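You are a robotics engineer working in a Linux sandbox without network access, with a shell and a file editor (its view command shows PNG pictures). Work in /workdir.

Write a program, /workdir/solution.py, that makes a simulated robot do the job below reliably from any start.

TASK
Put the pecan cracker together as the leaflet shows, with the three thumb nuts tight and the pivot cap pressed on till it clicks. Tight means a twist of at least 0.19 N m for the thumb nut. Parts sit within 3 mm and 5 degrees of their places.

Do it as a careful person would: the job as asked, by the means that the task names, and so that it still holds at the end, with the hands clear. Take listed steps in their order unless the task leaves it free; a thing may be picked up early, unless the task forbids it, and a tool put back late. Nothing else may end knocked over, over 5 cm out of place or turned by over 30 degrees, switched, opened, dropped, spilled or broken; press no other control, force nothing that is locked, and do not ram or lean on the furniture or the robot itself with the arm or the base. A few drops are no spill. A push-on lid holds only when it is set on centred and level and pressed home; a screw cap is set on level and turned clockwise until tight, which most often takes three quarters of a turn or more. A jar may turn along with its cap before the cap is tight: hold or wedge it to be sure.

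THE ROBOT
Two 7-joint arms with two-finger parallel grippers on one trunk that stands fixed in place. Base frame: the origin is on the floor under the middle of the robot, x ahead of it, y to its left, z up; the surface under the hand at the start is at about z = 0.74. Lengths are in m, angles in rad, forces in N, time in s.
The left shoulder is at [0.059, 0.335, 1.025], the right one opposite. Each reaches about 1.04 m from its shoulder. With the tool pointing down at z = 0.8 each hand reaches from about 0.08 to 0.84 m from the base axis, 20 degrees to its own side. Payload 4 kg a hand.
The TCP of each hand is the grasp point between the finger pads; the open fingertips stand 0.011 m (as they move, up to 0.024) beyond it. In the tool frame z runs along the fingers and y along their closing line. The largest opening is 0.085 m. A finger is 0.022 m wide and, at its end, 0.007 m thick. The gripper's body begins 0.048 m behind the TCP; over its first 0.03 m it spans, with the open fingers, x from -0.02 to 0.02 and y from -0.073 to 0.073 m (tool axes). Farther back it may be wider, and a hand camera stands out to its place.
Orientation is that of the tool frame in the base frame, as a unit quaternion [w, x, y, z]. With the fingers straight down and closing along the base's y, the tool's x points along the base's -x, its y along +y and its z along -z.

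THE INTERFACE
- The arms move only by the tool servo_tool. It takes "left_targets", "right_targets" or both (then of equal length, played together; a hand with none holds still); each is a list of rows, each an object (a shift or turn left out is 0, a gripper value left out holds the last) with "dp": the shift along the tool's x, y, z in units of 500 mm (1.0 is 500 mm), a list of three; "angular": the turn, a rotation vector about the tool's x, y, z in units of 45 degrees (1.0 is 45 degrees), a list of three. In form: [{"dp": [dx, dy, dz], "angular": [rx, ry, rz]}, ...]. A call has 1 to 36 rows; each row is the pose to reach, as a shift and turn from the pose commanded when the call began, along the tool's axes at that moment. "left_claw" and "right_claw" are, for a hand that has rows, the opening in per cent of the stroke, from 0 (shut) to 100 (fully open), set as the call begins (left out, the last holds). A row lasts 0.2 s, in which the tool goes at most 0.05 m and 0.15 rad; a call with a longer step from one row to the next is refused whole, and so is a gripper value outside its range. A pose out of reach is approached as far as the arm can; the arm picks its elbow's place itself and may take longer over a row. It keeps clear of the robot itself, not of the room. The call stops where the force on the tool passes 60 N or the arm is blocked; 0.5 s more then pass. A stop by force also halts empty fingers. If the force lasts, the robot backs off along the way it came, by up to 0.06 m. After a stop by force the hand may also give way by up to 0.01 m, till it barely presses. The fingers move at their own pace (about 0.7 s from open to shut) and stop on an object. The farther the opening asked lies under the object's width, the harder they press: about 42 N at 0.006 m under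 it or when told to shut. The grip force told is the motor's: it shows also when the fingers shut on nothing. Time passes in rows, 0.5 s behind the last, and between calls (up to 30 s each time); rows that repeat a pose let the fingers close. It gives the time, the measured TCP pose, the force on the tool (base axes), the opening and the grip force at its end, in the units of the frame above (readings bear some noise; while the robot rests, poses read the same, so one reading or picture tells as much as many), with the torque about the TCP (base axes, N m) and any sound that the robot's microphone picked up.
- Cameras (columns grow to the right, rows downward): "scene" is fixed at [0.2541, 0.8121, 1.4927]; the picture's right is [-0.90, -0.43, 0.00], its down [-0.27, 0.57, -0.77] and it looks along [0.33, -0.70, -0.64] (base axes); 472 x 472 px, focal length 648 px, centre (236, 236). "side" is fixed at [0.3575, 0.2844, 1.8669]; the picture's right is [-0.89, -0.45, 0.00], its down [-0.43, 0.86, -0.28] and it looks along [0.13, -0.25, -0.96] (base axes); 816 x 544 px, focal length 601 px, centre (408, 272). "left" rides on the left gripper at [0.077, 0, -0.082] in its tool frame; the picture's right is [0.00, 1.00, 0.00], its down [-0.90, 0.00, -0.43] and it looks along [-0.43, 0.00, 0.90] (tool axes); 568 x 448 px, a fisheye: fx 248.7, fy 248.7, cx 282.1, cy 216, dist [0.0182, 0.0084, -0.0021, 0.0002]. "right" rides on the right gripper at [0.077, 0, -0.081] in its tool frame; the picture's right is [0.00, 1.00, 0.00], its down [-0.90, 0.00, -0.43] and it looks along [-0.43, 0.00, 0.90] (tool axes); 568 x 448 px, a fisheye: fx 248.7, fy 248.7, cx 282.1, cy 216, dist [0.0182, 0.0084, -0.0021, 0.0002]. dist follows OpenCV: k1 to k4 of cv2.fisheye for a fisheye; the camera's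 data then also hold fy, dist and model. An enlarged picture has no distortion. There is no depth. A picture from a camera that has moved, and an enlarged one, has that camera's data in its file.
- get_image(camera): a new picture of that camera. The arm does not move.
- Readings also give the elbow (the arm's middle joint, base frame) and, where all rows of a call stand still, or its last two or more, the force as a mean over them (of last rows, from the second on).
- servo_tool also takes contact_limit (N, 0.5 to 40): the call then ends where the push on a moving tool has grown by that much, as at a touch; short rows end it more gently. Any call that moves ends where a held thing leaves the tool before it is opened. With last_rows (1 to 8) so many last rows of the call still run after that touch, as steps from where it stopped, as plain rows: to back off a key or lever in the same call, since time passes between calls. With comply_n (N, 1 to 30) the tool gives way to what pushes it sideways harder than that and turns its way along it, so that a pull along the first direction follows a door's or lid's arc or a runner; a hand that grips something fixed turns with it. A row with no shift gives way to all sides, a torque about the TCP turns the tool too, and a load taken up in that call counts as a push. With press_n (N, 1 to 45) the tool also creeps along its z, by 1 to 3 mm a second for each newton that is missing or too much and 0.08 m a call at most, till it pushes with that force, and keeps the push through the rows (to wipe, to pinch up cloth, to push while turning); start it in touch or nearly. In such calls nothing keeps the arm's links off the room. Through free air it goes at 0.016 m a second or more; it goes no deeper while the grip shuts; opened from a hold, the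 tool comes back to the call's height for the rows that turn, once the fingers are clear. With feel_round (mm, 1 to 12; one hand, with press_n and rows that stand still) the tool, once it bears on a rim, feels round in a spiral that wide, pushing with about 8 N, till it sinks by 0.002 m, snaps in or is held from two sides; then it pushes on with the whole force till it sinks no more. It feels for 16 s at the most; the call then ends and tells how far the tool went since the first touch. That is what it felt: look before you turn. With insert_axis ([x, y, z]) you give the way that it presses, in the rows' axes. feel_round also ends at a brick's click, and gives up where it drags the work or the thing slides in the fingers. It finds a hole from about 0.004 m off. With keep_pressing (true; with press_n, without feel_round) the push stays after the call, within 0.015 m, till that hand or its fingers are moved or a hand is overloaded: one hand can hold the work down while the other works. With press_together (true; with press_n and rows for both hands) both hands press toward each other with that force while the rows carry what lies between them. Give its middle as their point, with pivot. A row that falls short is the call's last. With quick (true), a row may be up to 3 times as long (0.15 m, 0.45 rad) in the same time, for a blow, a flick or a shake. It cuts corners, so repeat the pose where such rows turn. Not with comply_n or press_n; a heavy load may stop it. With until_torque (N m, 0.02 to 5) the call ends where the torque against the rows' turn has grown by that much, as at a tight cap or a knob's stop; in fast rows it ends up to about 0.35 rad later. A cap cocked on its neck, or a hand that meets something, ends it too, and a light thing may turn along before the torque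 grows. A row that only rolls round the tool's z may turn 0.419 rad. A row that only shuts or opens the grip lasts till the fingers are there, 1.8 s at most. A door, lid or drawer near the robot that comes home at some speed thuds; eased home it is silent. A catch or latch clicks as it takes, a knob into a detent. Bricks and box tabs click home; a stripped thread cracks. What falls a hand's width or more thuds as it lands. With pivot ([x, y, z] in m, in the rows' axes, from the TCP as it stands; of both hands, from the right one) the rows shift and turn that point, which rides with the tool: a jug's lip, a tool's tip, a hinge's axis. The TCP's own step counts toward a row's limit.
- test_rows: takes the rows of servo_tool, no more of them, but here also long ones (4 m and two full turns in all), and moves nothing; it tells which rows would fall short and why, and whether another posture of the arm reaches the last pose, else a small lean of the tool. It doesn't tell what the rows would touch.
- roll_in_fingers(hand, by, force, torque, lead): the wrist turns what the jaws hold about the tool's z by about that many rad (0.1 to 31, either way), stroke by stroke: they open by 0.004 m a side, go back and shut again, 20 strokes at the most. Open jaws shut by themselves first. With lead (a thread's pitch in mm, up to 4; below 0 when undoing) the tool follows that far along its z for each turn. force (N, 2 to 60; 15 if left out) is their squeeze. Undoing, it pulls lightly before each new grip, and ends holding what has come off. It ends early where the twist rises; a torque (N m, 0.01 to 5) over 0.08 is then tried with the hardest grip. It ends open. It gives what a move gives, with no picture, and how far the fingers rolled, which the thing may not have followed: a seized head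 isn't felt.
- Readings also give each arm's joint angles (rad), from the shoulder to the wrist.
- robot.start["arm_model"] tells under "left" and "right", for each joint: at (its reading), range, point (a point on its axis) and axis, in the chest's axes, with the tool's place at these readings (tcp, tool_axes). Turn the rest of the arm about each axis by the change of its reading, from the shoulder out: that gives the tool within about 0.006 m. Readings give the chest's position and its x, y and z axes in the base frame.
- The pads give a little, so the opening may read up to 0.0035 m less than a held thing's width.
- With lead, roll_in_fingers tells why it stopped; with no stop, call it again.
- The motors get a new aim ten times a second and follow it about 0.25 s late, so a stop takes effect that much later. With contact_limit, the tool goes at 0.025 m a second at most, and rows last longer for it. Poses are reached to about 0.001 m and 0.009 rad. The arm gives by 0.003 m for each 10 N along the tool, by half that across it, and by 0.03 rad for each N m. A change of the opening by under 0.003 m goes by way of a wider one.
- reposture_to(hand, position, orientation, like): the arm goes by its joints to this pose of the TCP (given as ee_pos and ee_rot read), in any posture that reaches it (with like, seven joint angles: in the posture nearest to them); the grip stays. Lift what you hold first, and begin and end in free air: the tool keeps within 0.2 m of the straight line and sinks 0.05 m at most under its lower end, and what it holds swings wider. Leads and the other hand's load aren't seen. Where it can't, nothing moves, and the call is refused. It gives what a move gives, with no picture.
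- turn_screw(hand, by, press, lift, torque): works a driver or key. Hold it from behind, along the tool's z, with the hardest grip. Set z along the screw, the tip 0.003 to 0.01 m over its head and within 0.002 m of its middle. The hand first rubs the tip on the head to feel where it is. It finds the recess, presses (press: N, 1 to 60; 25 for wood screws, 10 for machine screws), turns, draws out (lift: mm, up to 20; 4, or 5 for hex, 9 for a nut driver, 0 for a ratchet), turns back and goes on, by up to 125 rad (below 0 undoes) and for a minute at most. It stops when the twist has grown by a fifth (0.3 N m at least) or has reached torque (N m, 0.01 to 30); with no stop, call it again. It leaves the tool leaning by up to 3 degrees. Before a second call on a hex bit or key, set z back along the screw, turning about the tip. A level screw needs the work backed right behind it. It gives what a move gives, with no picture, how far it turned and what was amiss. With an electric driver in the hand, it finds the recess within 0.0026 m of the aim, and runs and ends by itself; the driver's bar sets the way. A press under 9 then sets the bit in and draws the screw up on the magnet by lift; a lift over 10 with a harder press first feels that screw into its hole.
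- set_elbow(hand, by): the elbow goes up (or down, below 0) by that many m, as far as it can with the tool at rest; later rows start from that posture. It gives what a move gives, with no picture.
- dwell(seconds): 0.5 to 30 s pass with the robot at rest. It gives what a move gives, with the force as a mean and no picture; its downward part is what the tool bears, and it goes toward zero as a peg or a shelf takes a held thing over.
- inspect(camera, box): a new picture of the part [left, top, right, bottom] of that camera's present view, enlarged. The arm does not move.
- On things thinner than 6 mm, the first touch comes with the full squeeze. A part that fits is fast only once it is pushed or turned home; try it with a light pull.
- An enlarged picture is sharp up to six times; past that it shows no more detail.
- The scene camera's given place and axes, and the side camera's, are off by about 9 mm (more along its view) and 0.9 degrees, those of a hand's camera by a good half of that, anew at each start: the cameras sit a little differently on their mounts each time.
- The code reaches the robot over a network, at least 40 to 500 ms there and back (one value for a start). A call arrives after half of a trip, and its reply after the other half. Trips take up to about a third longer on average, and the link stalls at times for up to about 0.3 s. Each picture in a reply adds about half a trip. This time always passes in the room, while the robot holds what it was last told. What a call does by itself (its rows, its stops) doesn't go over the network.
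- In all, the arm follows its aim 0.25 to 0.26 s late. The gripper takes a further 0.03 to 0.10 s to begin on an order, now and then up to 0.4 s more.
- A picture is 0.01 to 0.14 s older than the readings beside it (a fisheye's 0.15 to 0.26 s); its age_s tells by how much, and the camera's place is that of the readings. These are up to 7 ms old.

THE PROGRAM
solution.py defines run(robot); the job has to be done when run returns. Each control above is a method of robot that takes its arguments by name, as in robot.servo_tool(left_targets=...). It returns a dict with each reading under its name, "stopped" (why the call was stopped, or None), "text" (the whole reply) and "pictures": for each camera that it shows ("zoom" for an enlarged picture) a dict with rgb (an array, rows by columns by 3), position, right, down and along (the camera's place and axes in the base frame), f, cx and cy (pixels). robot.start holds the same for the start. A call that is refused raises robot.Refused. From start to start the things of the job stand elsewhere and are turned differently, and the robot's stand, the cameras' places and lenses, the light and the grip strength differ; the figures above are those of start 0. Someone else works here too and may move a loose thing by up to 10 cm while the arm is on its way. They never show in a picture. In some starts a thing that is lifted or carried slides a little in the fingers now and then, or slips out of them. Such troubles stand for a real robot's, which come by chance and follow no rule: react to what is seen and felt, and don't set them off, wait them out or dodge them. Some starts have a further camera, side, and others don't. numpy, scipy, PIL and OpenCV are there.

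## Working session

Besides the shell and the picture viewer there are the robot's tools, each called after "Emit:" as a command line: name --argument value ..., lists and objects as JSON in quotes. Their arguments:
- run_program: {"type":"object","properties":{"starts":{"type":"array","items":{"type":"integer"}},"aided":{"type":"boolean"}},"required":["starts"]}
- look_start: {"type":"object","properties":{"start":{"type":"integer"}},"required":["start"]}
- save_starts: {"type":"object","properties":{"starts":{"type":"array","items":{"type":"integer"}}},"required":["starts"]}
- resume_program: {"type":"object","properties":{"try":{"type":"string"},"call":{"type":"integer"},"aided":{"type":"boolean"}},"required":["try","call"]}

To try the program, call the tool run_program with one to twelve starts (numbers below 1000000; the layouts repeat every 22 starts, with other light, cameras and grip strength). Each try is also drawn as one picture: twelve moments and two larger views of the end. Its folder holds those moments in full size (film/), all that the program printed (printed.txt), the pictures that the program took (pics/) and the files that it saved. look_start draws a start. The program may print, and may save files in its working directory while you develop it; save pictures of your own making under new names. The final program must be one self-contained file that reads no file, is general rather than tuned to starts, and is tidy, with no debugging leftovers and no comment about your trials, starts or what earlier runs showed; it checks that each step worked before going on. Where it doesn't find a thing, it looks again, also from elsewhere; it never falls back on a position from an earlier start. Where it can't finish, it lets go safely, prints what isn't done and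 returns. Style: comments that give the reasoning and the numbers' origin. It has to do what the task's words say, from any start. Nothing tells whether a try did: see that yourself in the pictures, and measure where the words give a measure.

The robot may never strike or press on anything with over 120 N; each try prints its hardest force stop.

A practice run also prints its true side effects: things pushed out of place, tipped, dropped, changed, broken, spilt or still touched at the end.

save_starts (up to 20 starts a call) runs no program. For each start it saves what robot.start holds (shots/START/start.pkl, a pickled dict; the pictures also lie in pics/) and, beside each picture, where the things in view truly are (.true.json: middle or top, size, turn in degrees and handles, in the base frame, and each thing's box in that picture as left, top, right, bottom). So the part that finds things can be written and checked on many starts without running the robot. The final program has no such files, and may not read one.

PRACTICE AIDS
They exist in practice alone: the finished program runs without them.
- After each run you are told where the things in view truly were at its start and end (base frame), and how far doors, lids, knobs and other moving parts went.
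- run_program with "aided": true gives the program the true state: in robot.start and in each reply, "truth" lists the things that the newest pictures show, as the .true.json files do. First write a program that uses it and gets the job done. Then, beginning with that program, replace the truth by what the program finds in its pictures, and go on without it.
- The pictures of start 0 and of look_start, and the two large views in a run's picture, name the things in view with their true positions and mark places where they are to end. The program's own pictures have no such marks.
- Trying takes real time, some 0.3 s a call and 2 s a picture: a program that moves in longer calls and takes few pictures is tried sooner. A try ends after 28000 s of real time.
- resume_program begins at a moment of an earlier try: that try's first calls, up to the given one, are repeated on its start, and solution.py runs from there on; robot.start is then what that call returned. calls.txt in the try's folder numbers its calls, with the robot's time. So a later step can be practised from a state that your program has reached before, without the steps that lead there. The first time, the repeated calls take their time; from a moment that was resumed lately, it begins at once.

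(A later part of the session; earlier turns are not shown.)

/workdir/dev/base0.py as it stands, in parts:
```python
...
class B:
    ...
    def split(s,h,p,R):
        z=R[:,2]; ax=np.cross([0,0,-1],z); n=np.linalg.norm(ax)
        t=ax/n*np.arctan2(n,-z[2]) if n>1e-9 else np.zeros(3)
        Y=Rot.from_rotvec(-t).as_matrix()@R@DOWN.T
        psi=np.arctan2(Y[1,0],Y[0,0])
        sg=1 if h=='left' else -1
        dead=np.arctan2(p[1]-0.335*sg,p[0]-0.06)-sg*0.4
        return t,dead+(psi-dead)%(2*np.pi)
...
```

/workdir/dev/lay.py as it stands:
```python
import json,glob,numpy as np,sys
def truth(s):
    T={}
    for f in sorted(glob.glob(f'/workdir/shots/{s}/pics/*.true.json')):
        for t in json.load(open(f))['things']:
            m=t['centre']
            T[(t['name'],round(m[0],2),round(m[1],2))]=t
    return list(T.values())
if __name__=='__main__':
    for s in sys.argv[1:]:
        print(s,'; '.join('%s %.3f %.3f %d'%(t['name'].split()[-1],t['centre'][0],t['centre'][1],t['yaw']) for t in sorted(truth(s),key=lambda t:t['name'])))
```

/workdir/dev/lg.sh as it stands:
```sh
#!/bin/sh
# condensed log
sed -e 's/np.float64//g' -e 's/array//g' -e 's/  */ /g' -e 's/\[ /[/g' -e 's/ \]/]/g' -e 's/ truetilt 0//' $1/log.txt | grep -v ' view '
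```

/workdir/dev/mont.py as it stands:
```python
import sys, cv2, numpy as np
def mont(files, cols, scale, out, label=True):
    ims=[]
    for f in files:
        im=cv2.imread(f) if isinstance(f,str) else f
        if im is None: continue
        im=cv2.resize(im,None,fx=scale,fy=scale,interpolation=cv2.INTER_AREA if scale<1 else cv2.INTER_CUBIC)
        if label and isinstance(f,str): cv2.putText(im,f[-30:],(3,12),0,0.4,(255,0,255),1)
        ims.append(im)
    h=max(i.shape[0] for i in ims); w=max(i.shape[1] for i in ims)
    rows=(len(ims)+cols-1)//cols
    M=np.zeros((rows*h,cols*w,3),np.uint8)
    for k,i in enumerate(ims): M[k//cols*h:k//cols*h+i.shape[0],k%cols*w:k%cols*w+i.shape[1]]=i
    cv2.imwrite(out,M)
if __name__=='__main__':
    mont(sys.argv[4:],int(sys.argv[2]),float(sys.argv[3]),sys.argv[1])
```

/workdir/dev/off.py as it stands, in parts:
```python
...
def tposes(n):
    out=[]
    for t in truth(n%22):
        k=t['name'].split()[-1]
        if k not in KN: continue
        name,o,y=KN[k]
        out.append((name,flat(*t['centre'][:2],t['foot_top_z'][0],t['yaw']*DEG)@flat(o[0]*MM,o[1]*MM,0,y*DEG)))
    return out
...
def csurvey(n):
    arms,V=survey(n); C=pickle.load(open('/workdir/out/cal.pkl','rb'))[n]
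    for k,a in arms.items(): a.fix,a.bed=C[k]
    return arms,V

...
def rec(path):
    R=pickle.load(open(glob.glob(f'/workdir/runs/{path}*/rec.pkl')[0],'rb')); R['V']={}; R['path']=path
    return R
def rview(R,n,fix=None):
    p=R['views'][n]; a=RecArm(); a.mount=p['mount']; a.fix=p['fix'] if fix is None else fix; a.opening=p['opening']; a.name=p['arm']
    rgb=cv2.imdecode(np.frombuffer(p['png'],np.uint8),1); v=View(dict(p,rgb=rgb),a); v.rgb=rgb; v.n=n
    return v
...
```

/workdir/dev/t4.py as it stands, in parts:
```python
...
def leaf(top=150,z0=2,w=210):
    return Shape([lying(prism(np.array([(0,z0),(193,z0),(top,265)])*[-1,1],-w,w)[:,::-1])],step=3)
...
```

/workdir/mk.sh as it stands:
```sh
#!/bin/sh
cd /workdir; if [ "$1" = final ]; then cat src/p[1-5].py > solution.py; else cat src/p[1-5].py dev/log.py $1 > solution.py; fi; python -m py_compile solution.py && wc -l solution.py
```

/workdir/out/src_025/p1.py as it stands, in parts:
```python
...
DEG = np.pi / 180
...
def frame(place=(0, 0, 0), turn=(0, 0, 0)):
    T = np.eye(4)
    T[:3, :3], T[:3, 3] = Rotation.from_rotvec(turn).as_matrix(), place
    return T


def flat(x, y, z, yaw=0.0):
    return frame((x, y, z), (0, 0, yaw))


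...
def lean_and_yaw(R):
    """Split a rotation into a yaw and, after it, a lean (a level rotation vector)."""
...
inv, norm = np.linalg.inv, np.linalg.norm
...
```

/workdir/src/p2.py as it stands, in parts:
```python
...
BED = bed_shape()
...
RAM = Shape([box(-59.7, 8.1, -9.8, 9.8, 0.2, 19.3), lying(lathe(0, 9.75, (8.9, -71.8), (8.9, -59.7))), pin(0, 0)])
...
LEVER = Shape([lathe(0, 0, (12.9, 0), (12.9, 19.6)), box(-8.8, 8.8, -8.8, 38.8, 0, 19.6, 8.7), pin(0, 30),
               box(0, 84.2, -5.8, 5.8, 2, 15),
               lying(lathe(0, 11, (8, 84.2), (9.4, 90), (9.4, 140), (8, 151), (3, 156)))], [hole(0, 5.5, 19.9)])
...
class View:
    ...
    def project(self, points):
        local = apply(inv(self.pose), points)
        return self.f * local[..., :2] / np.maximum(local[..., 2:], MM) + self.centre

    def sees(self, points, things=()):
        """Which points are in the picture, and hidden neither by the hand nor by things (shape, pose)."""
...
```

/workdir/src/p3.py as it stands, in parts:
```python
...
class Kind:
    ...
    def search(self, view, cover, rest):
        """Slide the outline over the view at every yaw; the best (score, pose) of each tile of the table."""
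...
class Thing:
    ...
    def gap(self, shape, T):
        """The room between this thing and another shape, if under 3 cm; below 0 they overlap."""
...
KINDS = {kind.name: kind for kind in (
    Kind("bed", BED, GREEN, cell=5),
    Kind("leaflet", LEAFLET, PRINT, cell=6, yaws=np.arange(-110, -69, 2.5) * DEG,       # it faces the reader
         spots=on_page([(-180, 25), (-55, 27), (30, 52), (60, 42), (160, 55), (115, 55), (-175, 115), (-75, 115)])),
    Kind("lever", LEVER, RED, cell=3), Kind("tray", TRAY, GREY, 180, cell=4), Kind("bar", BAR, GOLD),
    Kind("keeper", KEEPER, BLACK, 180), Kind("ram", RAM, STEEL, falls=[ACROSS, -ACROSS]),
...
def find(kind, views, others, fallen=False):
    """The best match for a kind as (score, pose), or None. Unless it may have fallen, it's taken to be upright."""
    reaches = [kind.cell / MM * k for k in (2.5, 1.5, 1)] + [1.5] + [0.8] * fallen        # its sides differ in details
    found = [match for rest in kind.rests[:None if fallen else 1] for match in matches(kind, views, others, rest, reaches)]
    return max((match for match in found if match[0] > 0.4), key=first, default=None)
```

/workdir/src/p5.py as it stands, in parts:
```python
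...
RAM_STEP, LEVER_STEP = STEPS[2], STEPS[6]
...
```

```bash
cd /workdir && grep "find leaflet" runs/026_start315/log.txt runs/026_start314/log.txt | head -3; ls runs/026_start315/film | head -20; cd dev; python - <<'EOF'
from off import *
R=rec('026_start315'); ims=[]
for n in 41,42:
    v=rview(R,n); ims.append(cv2.resize(v.rgb[:,:,::-1],(600,600)))
f=sorted(glob.glob('/workdir/runs/026_start315/film/*'))
print(f[-3:])
im=cv2.imread(f[-1]); ims.append(cv2.resize(im,(600*im.shape[1]//im.shape[0],600)))
cv2.imwrite('/workdir/out/m1.png',np.hstack(ims))
st=R['states']; k=sorted(x for x in st if x)[8]
for n,T,s in st[k]['things']:
    if n in('leaflet','bed'): T=np.array(T); print(n,T[:3,3],lean_and_yaw(T)[1]/DEG)
EOF
```

```text
runs/026_start315/log.txt: 124  find leaflet ('0.70', array([939.39,  53.57, 872.8 ]), '-90') 
runs/026_start314/log.txt: 116  find leaflet ('0.74', array([918.03,  37.47, 872.83]), '-96') 
00_0s.png
01_41s.png
02_109s.png
03_173s.png
04_252s.png
05_363s.png
06_515s.png
07_724s.png
08_1004s.png
09_1175s.png
10_1401s.png
11_1638s.png
['/workdir/runs/026_start315/film/09_1175s.png', '/workdir/runs/026_start315/film/10_1401s.png', '/workdir/runs/026_start315/film/11_1638s.png']
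bed [0.67 0.08 0.74] 9.109707421210937
leaflet [0.84 0.05 0.74] -89.87328239089695
```

View /workdir/out/m1.png

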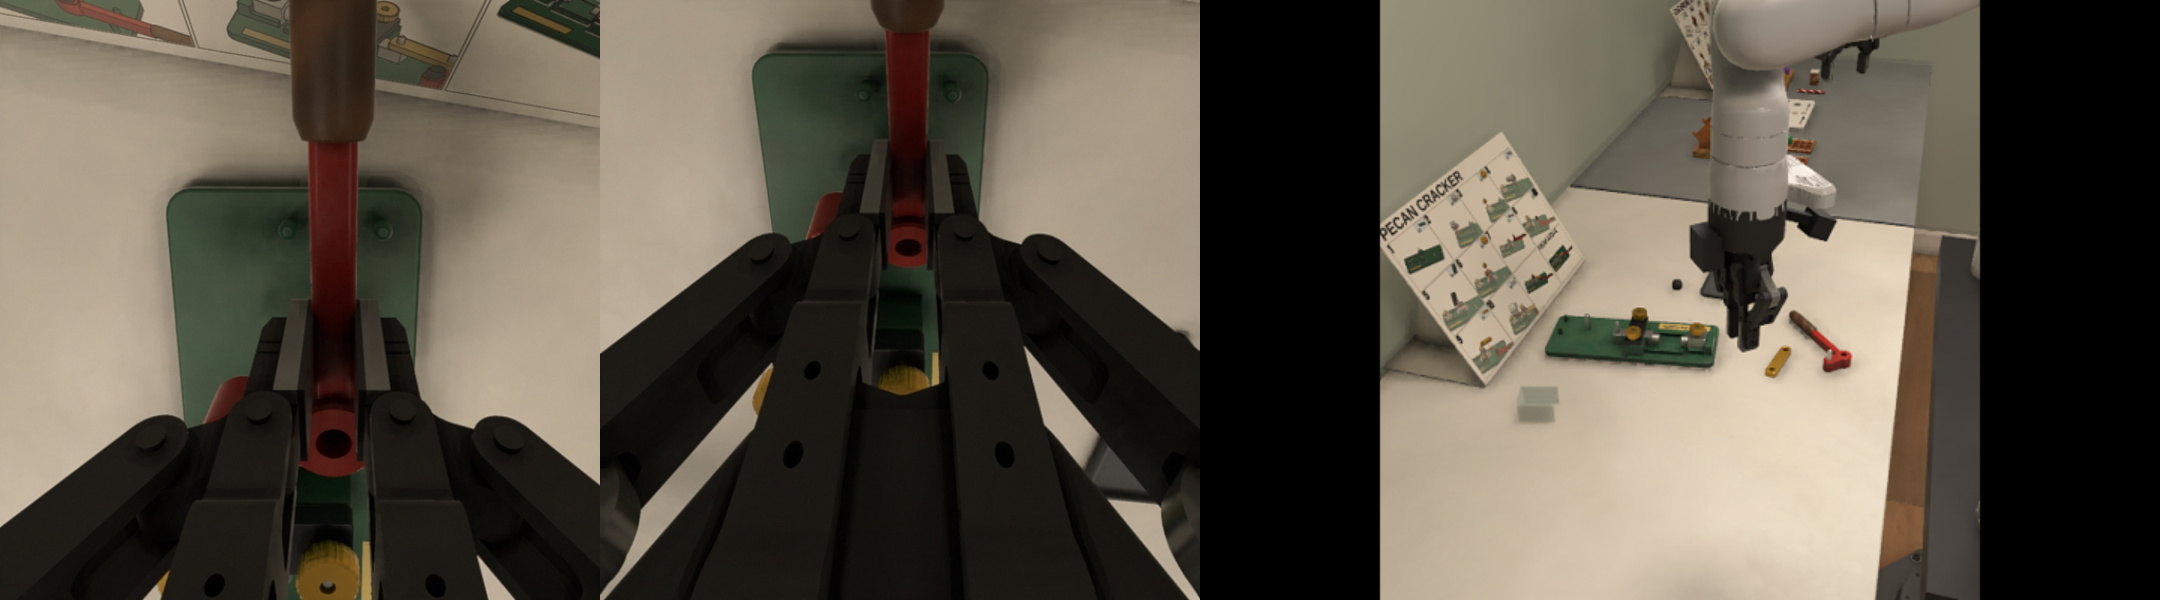

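```bash
cd /workdir && grep "find leaflet" runs/026_start315/log.txt runs/026_start314/log.txt; dev/lg.sh runs/026_start314 | awk '/MOUNT lever/{f=1} /MOUNT cap/{f=0} f' | grep -v " find \|SURVEY" | awk '/INSERT/{f=1} /CLEAR_HAND|MOUNT/{f=0} f' | cut -c1-230; cat dev/lay.py | head -30
```

```text
runs/026_start315/log.txt: 124  find leaflet ('0.70', array([939.39,  53.57, 872.8 ]), '-90') 
runs/026_start314/log.txt: 116  find leaflet ('0.74', array([918.03,  37.47, 872.83]), '-96') 
1421 INSERT lever call 297
1427 play r 22 t=1020 goal [739.6 -4.6 839.6] off [0.33 -1.7 1.6] 0.3 open 12.0 G34 F [-1.5 0.1 -0.6] M [-0.01 0.02 0.05] q567 0.2 1.4 -0.3 
1429 fit#55 see_held lever v [47] q 0.97 seen 0.21 moved [0.94 0.39 -0.66] [0.32 -2.31 -0.12] lean 2.5 err [0.17 -0.27 0.39] yaw -0 truetilt 1
1430 fit#56 see_bed bed v [47] q 0.93 seen 0.32 moved [-0.39 0.53 -0.28] [-0.01 0.02 -0.14] lean 0.0 err [-0.46 0.18 -0.28] yaw -0
1431 play r 4 t=1022 goal [739.4 -4.5 815.4] off [-0.59 0.6 -1.44] 0.4 open 12.0 G34 F [0.1 0.2 -1.] M [-0.02 0.06 0.03] q567 0.2 1.5 -0.3 
1433 fit#57 see_held lever v [48] q 0.94 seen 0.16 moved [-0.4 0.07 -0.57] [-0.28 1.01 -0.07] lean 1.5 err [-0.67 0.18 4.3] yaw -0 truetilt 2
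1433 fit#58 see_bed bed v [48] q 0.90 seen 0.32 moved [-0.05 -0.05 -0.1] [-0. 0.03 0.11] lean 0.0 err [-0.51 0.13 -0.1] yaw -0
1440 play r 26 t=1028 goal [739.2 -4.5 780.8] off [0.36 0.81 9.37] 0.4 open 12.0 G34 F [-0.7 0. 0.6] M [-0.03 0.05 -0.02] q567 0.2 1.3 -0.3 conta=10 STOP row 23 (right hand): force on tool changed by as much as was 
1443 play r 7 t=1030 goal [739.6 -3.7 815.8] off [-0.1 -0.6 0.42] 0.6 open 12.0 G33 F [0.1 0.4 -1.] M [0.01 0.07 -0.03] q567 0.2 1.4 -0.3 
1445 play r 3 t=1031 goal [739.2 -4.5 816.6] off [-0.24 0.01 0.17] 0.5 open 12.0 G34 F [0.2 -0.6 -2.] M [0.01 0.04 -0.04] q567 0.2 1.4 -0.3 
1447 fit#59 see_held lever v [49] q 0.85 seen 0.16 moved [-0.14 0.04 -0.46] [0.35 -2.08 -0.01] lean 1.7 err [-0.08 -0.19 0.08] yaw -0 truetilt 2
1447 fit#60 see_bed bed v [49] q 0.92 seen 0.31 moved [0.1 0.02 -0.09] [0. 0.03 -0.02] lean 0.0 err [-0.41 0.15 -0.09] yaw -0
1447 TROUBLE the lever has slid too far in the fingers
1524 INSERT lever call 330
1527 play r 22 t=1106 goal [741.5 -4.1 839.9] off [-272.69 -35.64 37.92] 65.9 open 0.0 G28 F [0.6 -0.2 -0.1] M [0.08 0.07 0.03] q567 0.3 0.9 0.5 STOP row 9 (right hand): held thing left tool; commanded pose is 
1527 TEXT right joints allow a turn about the tool's z of: [4.712, -3.142] | stopped in row 9 (right hand): the held thing left the tool; the commanded pose is now the measured one
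1527 TROUBLE the lever slipped out of the fingers
1626 INSERT lever call 354
1633 play r 22 t=1183 goal [740.4 -4. 839.6] off [-0.21 -0.79 -1.31] 0.2 open 12.0 G33 F [0.2 0.4 -0.2] M [-0.01 0.09 0.] q567 0.1 1.4 -0.3 
1635 fit#67 see_held lever v [66] q 0.97 seen 0.21 moved [0.71 0.34 -0.56] [0.19 -1.6 -0.08] lean 1.4 err [-0.16 -0.26 0.83] yaw -0
1635 fit#68 see_bed bed v [66] q 0.93 seen 0.32 moved [-0.94 0.27 -0.04] [-0.01 0.01 -0.2] lean 0.0 err [-0.52 0.1 -0.04] yaw -0
1637 play r 4 t=1185 goal [739.5 -4.4 815.4] off [-0.94 -0.51 -0.09] 0.2 open 12.0 G34 F [0.2 -0.4 -1.9] M [0.01 0.01 0.02] q567 0.1 1.4 -0.3 
1639 fit#69 see_held lever v [67] q 0.94 seen 0.16 moved [-0.43 0.09 -0.49] [-0.3 1.14 -0.08] lean 1.2 err [-0.84 -0.3 3.99] yaw -0 truetilt 2
1639 fit#70 see_bed bed v [67] q 0.91 seen 0.31 moved [0.04 -0.21 0.04] [0.01 0.02 0.04] lean 0.0 err [-0.47 -0.1 0.04] yaw -0
1649 play r 26 t=1191 goal [739.5 -4.7 780.6] off [0.14 1.03 2.85] 0.4 open 12.0 G34 F [-4.9 -0.5 2.5] M [0.04 -0.17 0.05] q567 0.1 1.3 -0.3 conta=10 
1652 play r 3 t=1193 goal [739.5 -4.7 780.6] off [0.14 1.03 2.45] 0.5 open 20.5 G0 F [-0.2 -0.6 0.3] M [-0.05 0.04 -0.01] q567 0.1 1.3 -0.3 
1653 play r 4 t=1195 goal [739.5 -4.4 841.3] off [0.19 1.53 1.22] 0.2 open 20.5 G0 F [0. 0.7 0.4] M [-0.02 -0.03 0.] q567 0.1 1.4 -0.3 
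1653 CHECK lever call 361
1655 play r 3 t=1197 goal [739.5 -4.1 841.5] off [0.09 1.13 0.89] 0.2 open 85.3 G0 F [-0.2 -0.4 -0.3] M [-0.03 -0.01 -0.01] q567 0.1 1.4 -0.3 
1657 fit#71 see_bed bed v [68] q 0.91 seen 0.52 moved [-0.05 0.07 0.25] [0. 0. 0.03] lean 0.0 err [-0.53 -0.03 0.25] yaw -0
1657 fit#72 see_fitted lever v [68] q 0.94 seen 0.45 moved [-0.65 -0.78 -0.02] [0.05 -0.24 0.47] lean 0.2 err [0.17 -1.09 0.23] yaw 0 truetilt 1
import json,glob,numpy as np,sys
def truth(s):
    T={}
    for f in sorted(glob.glob(f'/workdir/shots/{s}/pics/*.true.json')):
        for t in json.load(open(f))['things']:
            m=t['centre']
            T[(t['name'],round(m[0],2),round(m[1],2))]=t
    return list(T.values())
if __name__=='__main__':
    for s in sys.argv[1:]:
        print(s,'; '.join('%s %.3f %.3f %d'%(t['name'].split()[-1],t['centre'][0],t['centre'][1],t['yaw']) for t in sorted(truth(s),key=lambda t:t['name'])))
```

View /workdir/runs/026_start314/film.png

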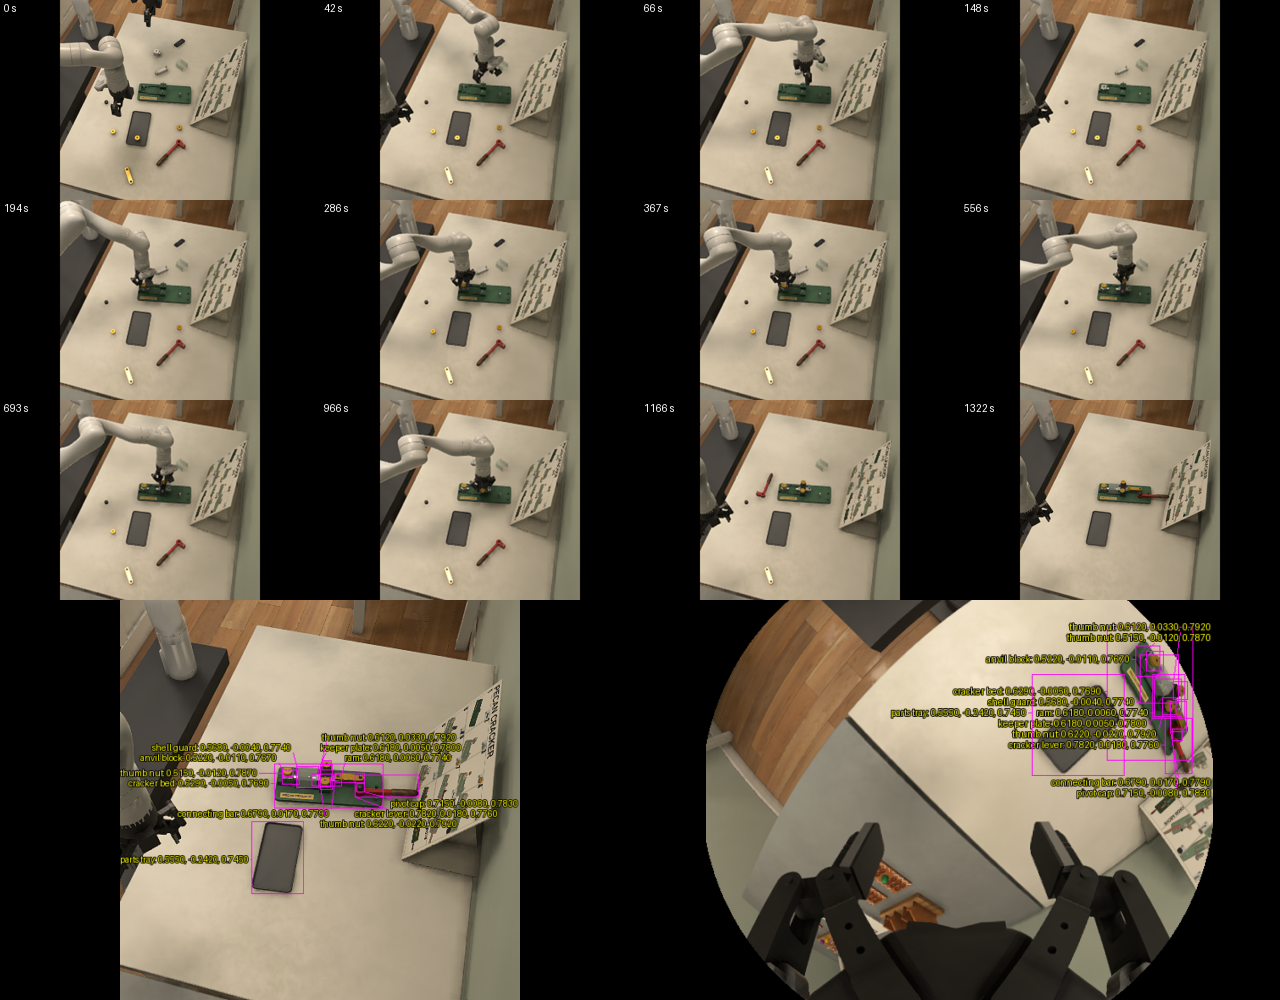

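```bash
cd /workdir/dev && cat > t13.py <<'EOF'
from off import *
out={}
for n in range(110,132):
    arms,V=csurvey(n); TR=tposes(n); T=[T for k,T in TR if k=='bed'][0]; things=[Thing(KINDS['bed'],T)]
    b=find(KINDS['leaflet'],V[:6],things); L=Thing(KINDS['leaflet'],b[1]); out[n%22]=b[1]
    tr=[(t['centre'],t['yaw'],t['size']) for t in truth(n%22) if t['name']=='leaflet']
    print(n%22,'bed',T[:2,3].round(3),'%.0f'%(lean_and_yaw(T)[1]/DEG),'leaf',(L.middle*1e3).round(),'%.1f'%(lean_and_yaw(b[1])[1]/DEG),tr[:1],'gap lever %.0f bed %.0f'%(L.gap(LEVER,T@LEVER_STEP.place)*1e3,L.gap(BED,T)*1e3),flush=True)
pickle.dump(out,open('/workdir/out/leaf.pkl','wb'))
EOF
OMP_NUM_THREADS=1 python t13.py
```

```text
0 bed [0.65 0.06] -35 leaf [928.  34. 872.] -87.8 [] gap lever 10 bed 33
1 bed [0.7  0.02] -85 leaf [922.  17. 873.] -85.9 [] gap lever 85 bed 46
2 bed [ 0.64 -0.07] 176 leaf [945. -32. 872.] -90.7 [] gap lever 277 bed 60
3 bed [0.65 0.07] -87 leaf [930.  48. 872.] -85.3 [] gap lever 144 bed 107
4 bed [0.66 0.02] -90 leaf [919.  22. 873.] -92.8 [] gap lever 132 bed 98
5 bed [0.66 0.03] -89 leaf [940.  10. 872.] -90.5 [] gap lever 164 bed 128
6 bed [ 0.63 -0.  ] 10 leaf [918.  35. 872.] -97.4 [] gap lever -28 bed 30
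7 bed [0.67 0.08] 9 leaf [938.  53. 872.] -90.7 [] gap lever -33 bed 23
8 bed [ 0.49 -0.07] 16 leaf [ 942. -110.  872.] -90.0 [] gap lever 114 bed 199
9 bed [0.53 0.18] 0 leaf [939. 108. 872.] -87.4 [] gap lever 61 bed 156
10 bed [0.66 0.13] -88 leaf [930.  86. 873.] -91.1 [] gap lever 151 bed 114
11 bed [0.66 0.02] -90 leaf [947. -15. 872.] -90.1 [] gap lever 170 bed 135
12 bed [0.54 0.16] 180 leaf [941. -61. 873.] -87.9 [] gap lever 369 bed 153
13 bed [0.5  0.18] -9 leaf [927.  11. 873.] -91.4 [] gap lever 90 bed 175
14 bed [0.56 0.07] -177 leaf [910. 142. 873.] -88.1 [] gap lever 315 bed 96
15 bed [0.52 0.2 ] 164 leaf [942. 151. 872.] -89.3 [] gap lever 388 bed 173
16 bed [ 0.73 -0.1 ] -96 leaf [ 973. -156.  872.] -85.7 [] gap lever 123 bed 65
17 bed [0.41 0.12] 66 leaf [938. -99. 873.] -89.4 [] gap lever 314 bed 328
18 bed [ 0.51 -0.01] -8 leaf [937.  -2. 872.] -90.3 [] gap lever 94 bed 181
19 bed [ 0.65 -0.1 ] -178 leaf [940. -99. 872.] -88.2 [] gap lever 259 bed 41
20 bed [0.64 0.1 ] 166 leaf [923.  -4. 872.] -93.9 [] gap lever 235 bed 37
21 bed [0.45 0.04] 79 leaf [937.   1. 873.] -89.9 [] gap lever 321 bed 311
```

```bash
cd /workdir; cat dev/resume.py; sed -n 265,273p runs/026_start315/calls.txt | cut -c1-150; for s in 312 317 318 322 323 319; do echo "== $s"; dev/lg.sh runs/026_start$s | awk '/INSERT/{n=0; buf=""} {buf=buf "\n" $0} /conta=10/{n++} /CHECK|TIGHTEN|PRESS|TROUBLE/{if(n>=3) print buf; n=0; buf=""}' | grep "INSERT\|conta=10\|see_held" | sed -e 's/ open .* F / F /' -e 's/ M \[.*conta=10//' -e 's/STOP row \([0-9]*\).*/STOP\1/' -e 's/ seen [0-9.]*//' -e 's/fit#[0-9]* see_held//' -e 's/ v \[[0-9]*\]//' | cut -c5-170; done
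```

```text
# python dev/resume.py 019_start222 CALL body.py : solution.py that rebuilds the Job as it was at that call and runs body(job, robot)
import sys,pickle,os
st=pickle.load(open('/workdir/runs/%s/rec.pkl'%sys.argv[1],'rb'))['states'][int(sys.argv[2])]
open('/workdir/out/res.py','w').write('''
_ST=%r
def _run(robot):
    start=dict(robot.start); start.setdefault('arm_model',{n:{'point':[[0.059,s*0.335,0],[0,0,0]]} for n,s in(('left',1),('right',-1))})
    start['pictures']={n:robot.get_image(camera=n)['pictures'][n] for n in('left','right')}
    class P:
        def __getattr__(s,k): return start if k=='start' else getattr(robot,k)
    job=Job(P())
    for a,(fix,mount,aim,doubt,cal) in zip(job.arms,_ST['arms']): a.fix,a.mounts,a.aim,a.doubt,a.calibrated=np.array(fix),[np.array(mount)],np.array(aim),np.array(doubt),cal
    for n,T,k in _ST['things']:
        t=Thing(KINDS[n],np.array(T)); t.step=None if k is None else STEPS[k]; job.things.append(t)
    job.bed=job.things[0]; job.busy=next((a for a in job.arms if a.name==_ST['busy']),None)
    if _ST['held']: k,h,w=_ST['held']; job.held=Held(job.things[k],np.array(h),w)
    body(job,robot)
'''%st+open(sys.argv[3]).read())
os.system('/workdir/mk.sh out/res.py')
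265 908.1 s servo_tool
266 909.0 s servo_tool
267 909.9 s servo_tool
268 911.3 s servo_tool
269 912.8 s servo_tool
270 923.2 s servo_tool
271 928.7 s servo_tool
272 928.8 s inspect
273 930.3 s servo_tool
== 312
 INSERT guard call 452
  guard q 0.88 moved [-0.03 -1.03 0.02] [-1.44 -0.03 0.35] lean 1.4 err [0.69 -0.42 0.96] yaw 0 truetilt 1
  guard q 0.97 moved [0.06 0.13 0.1] [0.14 -0.06 -0.03] lean 0.4 err [1.7 0.13 1.55] yaw -0 truetilt 2
 play l 12 t=1517 goal [673.3 78.3 786.8] off [1.59 0.02 9.06] 0.9 F [-0.8 0.1 0.4] STOP11
  guard q 0.97 moved [0.05 0.01 0.02] [0. -0.04 -0.01] lean 0.1 err [1.18 -0.01 1.14] yaw -1 truetilt 2
 play l 11 t=1524 goal [673.6 78.6 787.6] off [0.18 -0.62 7.7] 0.3 F [-2.7 0.3 2.2] STOP9
  guard q 0.96 moved [0.01 -0.01 0.] [-0.01 -0.02 -0.03] lean 0.2 err [1.11 0.11 1.29] yaw -0 truetilt 2
 play l 12 t=1530 goal [673.4 79.7 787.5] off [-0.22 -0.04 2.01] 0.2 F [-4.4 1. 5.2] 
== 317
 INSERT keeper call 179
  keeper q 0.96 moved [-1.5 0.1 -0.31] [-0.13 0.06 -0.08] lean 0.1 err [-0.09 -0.35 -0.16] yaw 0
  keeper q 0.94 moved [-0.12 0.02 -0.1] [-0.06 0.02 0.05] lean 0.2 err [-0.82 -0.43 0.24] yaw 0
 play l 23 t=552 goal [524. 195.8 790.1] off [-0.06 -0.24 22.71] 0.3 F [-0.1 0.3 -0.3] STOP11
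  keeper q 0.98 moved [0. -0.03 -0.05] [-0.01 0.07 0.02] lean 0.4 err [0.14 -0.51 -0.23] yaw 0
 play l 23 t=559 goal [524.2 196. 789.8] off [-0.2 -0.26 8.76] 0.1 F [-1.5 -0.3 -0.6] STOP20
  keeper q 0.97 moved [-0.02 -0.01 -0.06] [-0. 0. -0.] lean 0.3 err [-0.6 -0.44 -0.32] yaw 0
 play l 23 t=567 goal [525.3 195.9 790.2] off [-1.58 -0.1 7.73] 0.1 F [-2.4 0.2 -1.1] STOP20
  keeper q 0.97 moved [0.03 -0.02 0.03] [-0.01 0.02 0.02] lean 0.3 err [-0.26 -0.33 0.28] yaw 0
 play l 23 t=575 goal [522.8 195.8 790.2] off [0.6 0.39 1.25] 0.1 F [-0.2 0.5 2.9] 
== 318
 INSERT keeper call 150
  keeper q 0.97 moved [-0.29 -0.22 -0.26] [0.44 -0.07 0.15] lean 0.5 err [0.6 0.33 0.03] yaw 0
  keeper q 0.98 moved [0.04 0.01 -0.01] [0.16 -0.02 -0.04] lean 0.2 err [0.52 0.59 -0.65] yaw 0
 play l 23 t=445 goal [668.5 140.3 789.1] off [-0.38 0.47 8.47] 0.3 F [-0.7 0.3 -1.6] STOP20
  keeper q 0.97 moved [0.1 -0.01 0.14] [0.12 -0.14 0.04] lean 0.3 err [0.69 0.87 -0.64] yaw 0
 play l 23 t=451 goal [668.4 140.4 789.1] off [-0.16 -0.06 21.96] 0.3 F [0.6 0.3 -1.6] STOP11
  keeper q 0.97 moved [0.03 -0.02 0.04] [0.04 -0.03 -0.02] lean 0.4 err [0.45 0.78 -0.] yaw -0
 play l 23 t=456 goal [668.1 139.3 788.9] off [0.09 0.84 23.28] 0.3 F [-0.4 0.2 -0.6] STOP11
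  keeper q 0.98 moved [0.04 -0.01 -0.03] [-0.02 -0.05 -0.03] lean 0.3 err [0.28 -0.04 0.13] yaw 0 truetilt 1
 play l 23 t=464 goal [667.9 141.5 788.9] off [0.18 -0.92 1.96] 0.3 F [-0.7 0.1 1.9] 
== 322
 INSERT keeper call 165
  keeper q 0.99 moved [-0.6 0.07 -0.22] [0.1 -0. 0.02] lean 0.3 err [0.25 0.3 0.25] yaw 0
  keeper q 0.99 moved [0.03 0.03 -0.02] [0.02 -0.04 -0.05] lean 0.4 err [0.21 0.08 -0.24] yaw -0
 play l 23 t=556 goal [578.1 63.7 789.4] off [-0.51 -0.42 8.13] 0.1 F [-1.1 0.2 -1.3] STOP21
  keeper q 0.99 moved [-0.01 0.01 -0.05] [0.03 0.04 -0.04] lean 0.2 err [0.25 0.69 -0.04] yaw 0
 play l 23 t=565 goal [578.3 64.1 789.3] off [-0.54 0.05 8.47] 0.2 F [-1.9 -0.2 -0.1] STOP21
  keeper q 0.99 moved [0.03 0.02 0.] [0.01 0.01 0.] lean 0.3 err [0.49 0.54 0.06] yaw -0
 play l 23 t=571 goal [579.4 63.9 789.2] off [-1.12 -0.29 22.99] 0.5 F [-2. 0.4 1.3] STOP10
  keeper q 0.99 moved [0.03 -0. 0.] [0.01 0.02 -0.03] lean 0.2 err [0.33 0.53 -0.28] yaw 0
 play l 23 t=579 goal [576.8 64. 789.1] off [0.75 -0.29 1.76] 0.2 F [-0.9 -0.3 2.3] 
== 323
 INSERT nut call 191
  nut q 0.95 moved [-0.03 -0.2 -0.05] [1.95 0.58 -0.01] lean 2.0 err [0.32 0. -0.63] yaw 0 truetilt 1
  nut q 0.96 moved [-0.02 0.1 0.23] [-0.25 0.02 -0.02] lean 0.3 err [-0.1 -0.39 0.4] yaw 0 truetilt 2
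 play r 12 t=573 goal [515.9 163.8 819.4] off [1.25 0.61 6.48] 0.4 F [-3.2 -2.4 7.8] 
  nut q 0.94 moved [0.03 -0.2 0.19] [0.53 0.06 -0.02] lean 0.7 err [0.24 0.29 -0.15] yaw 0
 play r 12 t=579 goal [515.9 164.6 819.2] off [0.76 0.71 6.15] 0.2 F [-2.7 -1.1 6.5] 
  nut q 0.95 moved [0.08 -0.13 0.41] [-1.29 -0.31 0.] lean 1.1 err [-0.27 -0.04 -0.13] yaw 0 truetilt 3
 play r 12 t=586 goal [515.9 165. 818.9] off [1.19 -0.68 5.89] 0.2 F [-0.6 -1. -0.6] STOP12
  nut q 0.93 moved [0.05 -0.23 0.21] [-0.54 -0.04 0.02] lean 0.4 err [0.17 0.23 0.49] yaw 0 truetilt 2
 play r 12 t=592 goal [516.5 162.8 818.4] off [-0.2 0.71 1.58] 0.3 F [-0.4 0.8 2.6] 
== 319
 INSERT guard call 352
  guard q 0.94 moved [0.41 0.72 -0.24] [-0.05 0.18 -0.17] lean 0.1 err [0.84 0.14 -0.21] yaw -0
  guard q 0.99 moved [-0.03 0.16 0.07] [0.11 0.01 -0.2] lean 0.2 err [0.86 -0. 0.65] yaw -0
 play l 12 t=1226 goal [673.2 78.8 788.4] off [-0.23 -0.68 6.6] 0.4 F [0.1 0.3 1.] STOP11
  guard q 0.99 moved [0.04 -0.09 0.15] [-0.27 -0.16 -0.07] lean 0.6 err [1.63 0.23 -0.03] yaw -1 truetilt 1
 play l 12 t=1232 goal [673.3 78.7 788.1] off [-0.83 -0.36 6.1] 0.4 F [0.2 0.6 -0.3] STOP11
  guard q 0.99 moved [0.05 -0. -0.] [-0.03 -0.05 -0.] lean 0.2 err [0.44 0.36 0.2] yaw -0
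 play l 12 t=1240 goal [673. 79.7 788.3] off [-0.25 -0.46 0.96] 0.2 F [-1.9 0.5 2.2] 
```

```bash
cd /workdir; cat dev/t8.py; dev/lg.sh runs/026_start322 | grep "find ram\|find leaf\|find bed\|PLAN ram\|TROUBLE" | cut -c1-200
```

```text
from off import *
LEAF={0:(0.83,0.03,-87),1:(.82,.01,-86),2:(.85,-.03,-90),3:(.83,.04,-85),4:(.82,.03,-92),5:(.84,.01,-90),6:(.82,.05,-95),7:(.84,.06,-91),8:(.84,-.11,-90),9:(.84,.10,-87),10:(.83,.09,-90),11:(.85,-.01,-89),12:(.84,-.06,-88),13:(.83,.01,-91),14:(.81,.14,-87),15:(.84,.15,-89),16:(.87,-.16,-85),17:(.84,-.1,-89),18:(.84,0,-90),19:(.84,-.1,-88),20:(.82,0,-91),21:(.84,0,-89)}
def fakejob(n):
    j=Job.__new__(Job); j.arms=[FakeArm('left'),FakeArm('right')]; j.busy=j.held=None
    for a in j.arms: a.shunned=[]
    j.things=[Thing(KINDS[k],T) for k,T in tposes(n)]; j.bed=[t for t in j.things if t.name=='bed'][0]
    x,y,a=LEAF[n]; j.things.append(Thing(KINDS['leaflet'],flat(x,y,TABLE,a*DEG)))
    return j
def desc(part,p):
    return '%s%d/%d(%.1f)'%(p.arm.name[0],(GRIPS[part.name]+PINCHES.get(part.name,[])).index(p.grip),round(np.arccos(min(1,-(p.take@p.tool)[2,2]))/DEG),p.cost)
if __name__=='__main__':
  flip=sys.argv[1]=='f'; rng=np.random.default_rng(1)
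  for n in map(int,sys.argv[1+flip:]):
    j=fakejob(n); o='%d'%n; t0=time.time()
    for st in STEPS:
        loose=[t for t in j.things if t.name==st.name and not t.step]
        if not loose: o+=' | no '+st.name; j.things.append(Thing(KINDS[st.name],j.bed.pose@st.place)); j.things[-1].step=st; continue
        part=min(loose,key=lambda t:norm(t.middle-j.place_of(st)[:3,3])); o+=' | '+st.name[:3]
        if flip and len(part.kind.rests)>1:
            k=rng.integers(1,len(part.kind.rests)); part.pose=flat(*part.middle[:2],part.pose[2,3],rng.uniform(0,6.3))@part.kind.rests[k]; o+='~%d'%k
        if st.name=='lever':
            for th in j.others(part):
                if th.name in GRIPS and not th.step and th.gap(LEVER,j.lever_room().pose)<0.02:
                    p,d=j.plan(th,None); th.pose=p.put; o+=' [%s %s]'%(th.name,desc(th,p))
        for _ in range(6):
            try: p,d=j.plan(part,j.place_of(st))
            except Trouble as e: o+=' FAIL'; break
            o+=' '+desc(part,p)
            if d: break
            part.pose=p.put; o+='>'
        part.pose=j.place_of(st); part.step=st
    print(o,'t=%.0f'%(time.time()-t0),flush=True)
 46 find bed None 
 46 find bed None 
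 47 find bed ('0.91', ([568.1 , 76.42, 774.84]), '-176') err [3.21 1.4 4.82] yaw 1
 49 find bed ('0.50', ([569.18, 72.49, 773.19]), '4') err [3.51 -2.51 3.18] yaw -179
 50 find bed ('0.52', ([569.22, 77.74, 774.52]), '-179') err [3.87 2.99 4.5] yaw -2
 51 find bed ('0.79', ([572.18, 77.66, 773.92]), '-176') err [7.41 2.9 3.89] yaw 1
 118 find leaflet ('0.75', ([912.72, 141.2 , 872.62]), '-88') 
 214 find ram ('0.86', ([1061.7, 353.3, 760.1]), '2') err [326.01 286.11 0.] yaw 69
 633 TROUBLE neither hand can get at the ram
 699 find ram ('0.75', ([755.79, 97.88, 759.85]), '-67') err [0.88 0.06 -0.21] yaw 0
 707 PLAN ram left grip 0 tilt 12 cost 3.1 staged
 761 PLAN ram left grip 0 tilt 0 cost 2.2 direct
```

```bash
cd /workdir; python - <<'EOF'
import glob,re,numpy as np
for d in sorted(glob.glob('runs/026*')):
    o=[]; lo=[]
    for l in open(d+'/log.txt'):
        if 'MOUNT' in l: break
        m=re.search(r" find (\w+) \('([\d.]+)'.*err \[([^\]]*)\] yaw (-?\d+)",l)
        if m and m[1]!='bed':
            e=np.array(m[3].split(),float)
            if np.linalg.norm(e)>5 or abs(int(m[4]))>6: o.append((m[1],m[2],e.round(),m[4]))
            if float(m[2])<.65: lo.append(m[1]+m[2])
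        elif 'None' in l and 'bed' not in l: o.append(l.split()[2]+' none')
    print(d[-3:],o,lo)
EOF
cd dev; python - <<'EOF'
from off import *
R=rec('026_start322'); fx={f['fix'].tobytes():f for f in R['fits']}
fix=[f['fix'] for f in R['fits'] if f['tag']=='see_loose'][0]
ims=[]
for n in 3,4,5:
    v=rview(R,n,fix); T=flat(1.0617,.3533,.74,2*DEG)@frame(-RAM.middle*(1,1,0))
    if v.sees(T[None,:3,3])[0]:
        u=v.project(T[:3,3]).astype(int); im=np.ascontiguousarray(v.rgb[:,:,::-1]); cv2.circle(im,tuple(map(int,u)),30,(255,0,255)); ims.append(im)
mont(ims,3,1,'/workdir/out/m1.png')
EOF
```

```text
309 ['call none', 'anvil none'] []
311 ['call none', 'anvil none'] []
312 ['call none', 'anvil none', ('bar', '0.59', array([174., 365.,  14.]), '163')] ['bar0.59', 'ram0.61', 'anvil0.55']
314 ['call none', 'anvil none'] []
315 ['call none', 'anvil none', ('bar', '0.79', array([ 1., -1.,  0.]), '180')] []
317 ['call none', 'anvil none'] []
318 ['call none', 'anvil none'] []
319 ['call none', 'anvil none'] ['tray0.57']
320 ['call none', 'anvil none'] []
321 ['call none', 'anvil none'] []
322 ['call none', 'anvil none', ('ram', '0.86', array([326., 286.,   0.]), '69')] []
323 ['call none', 'anvil none'] []
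```

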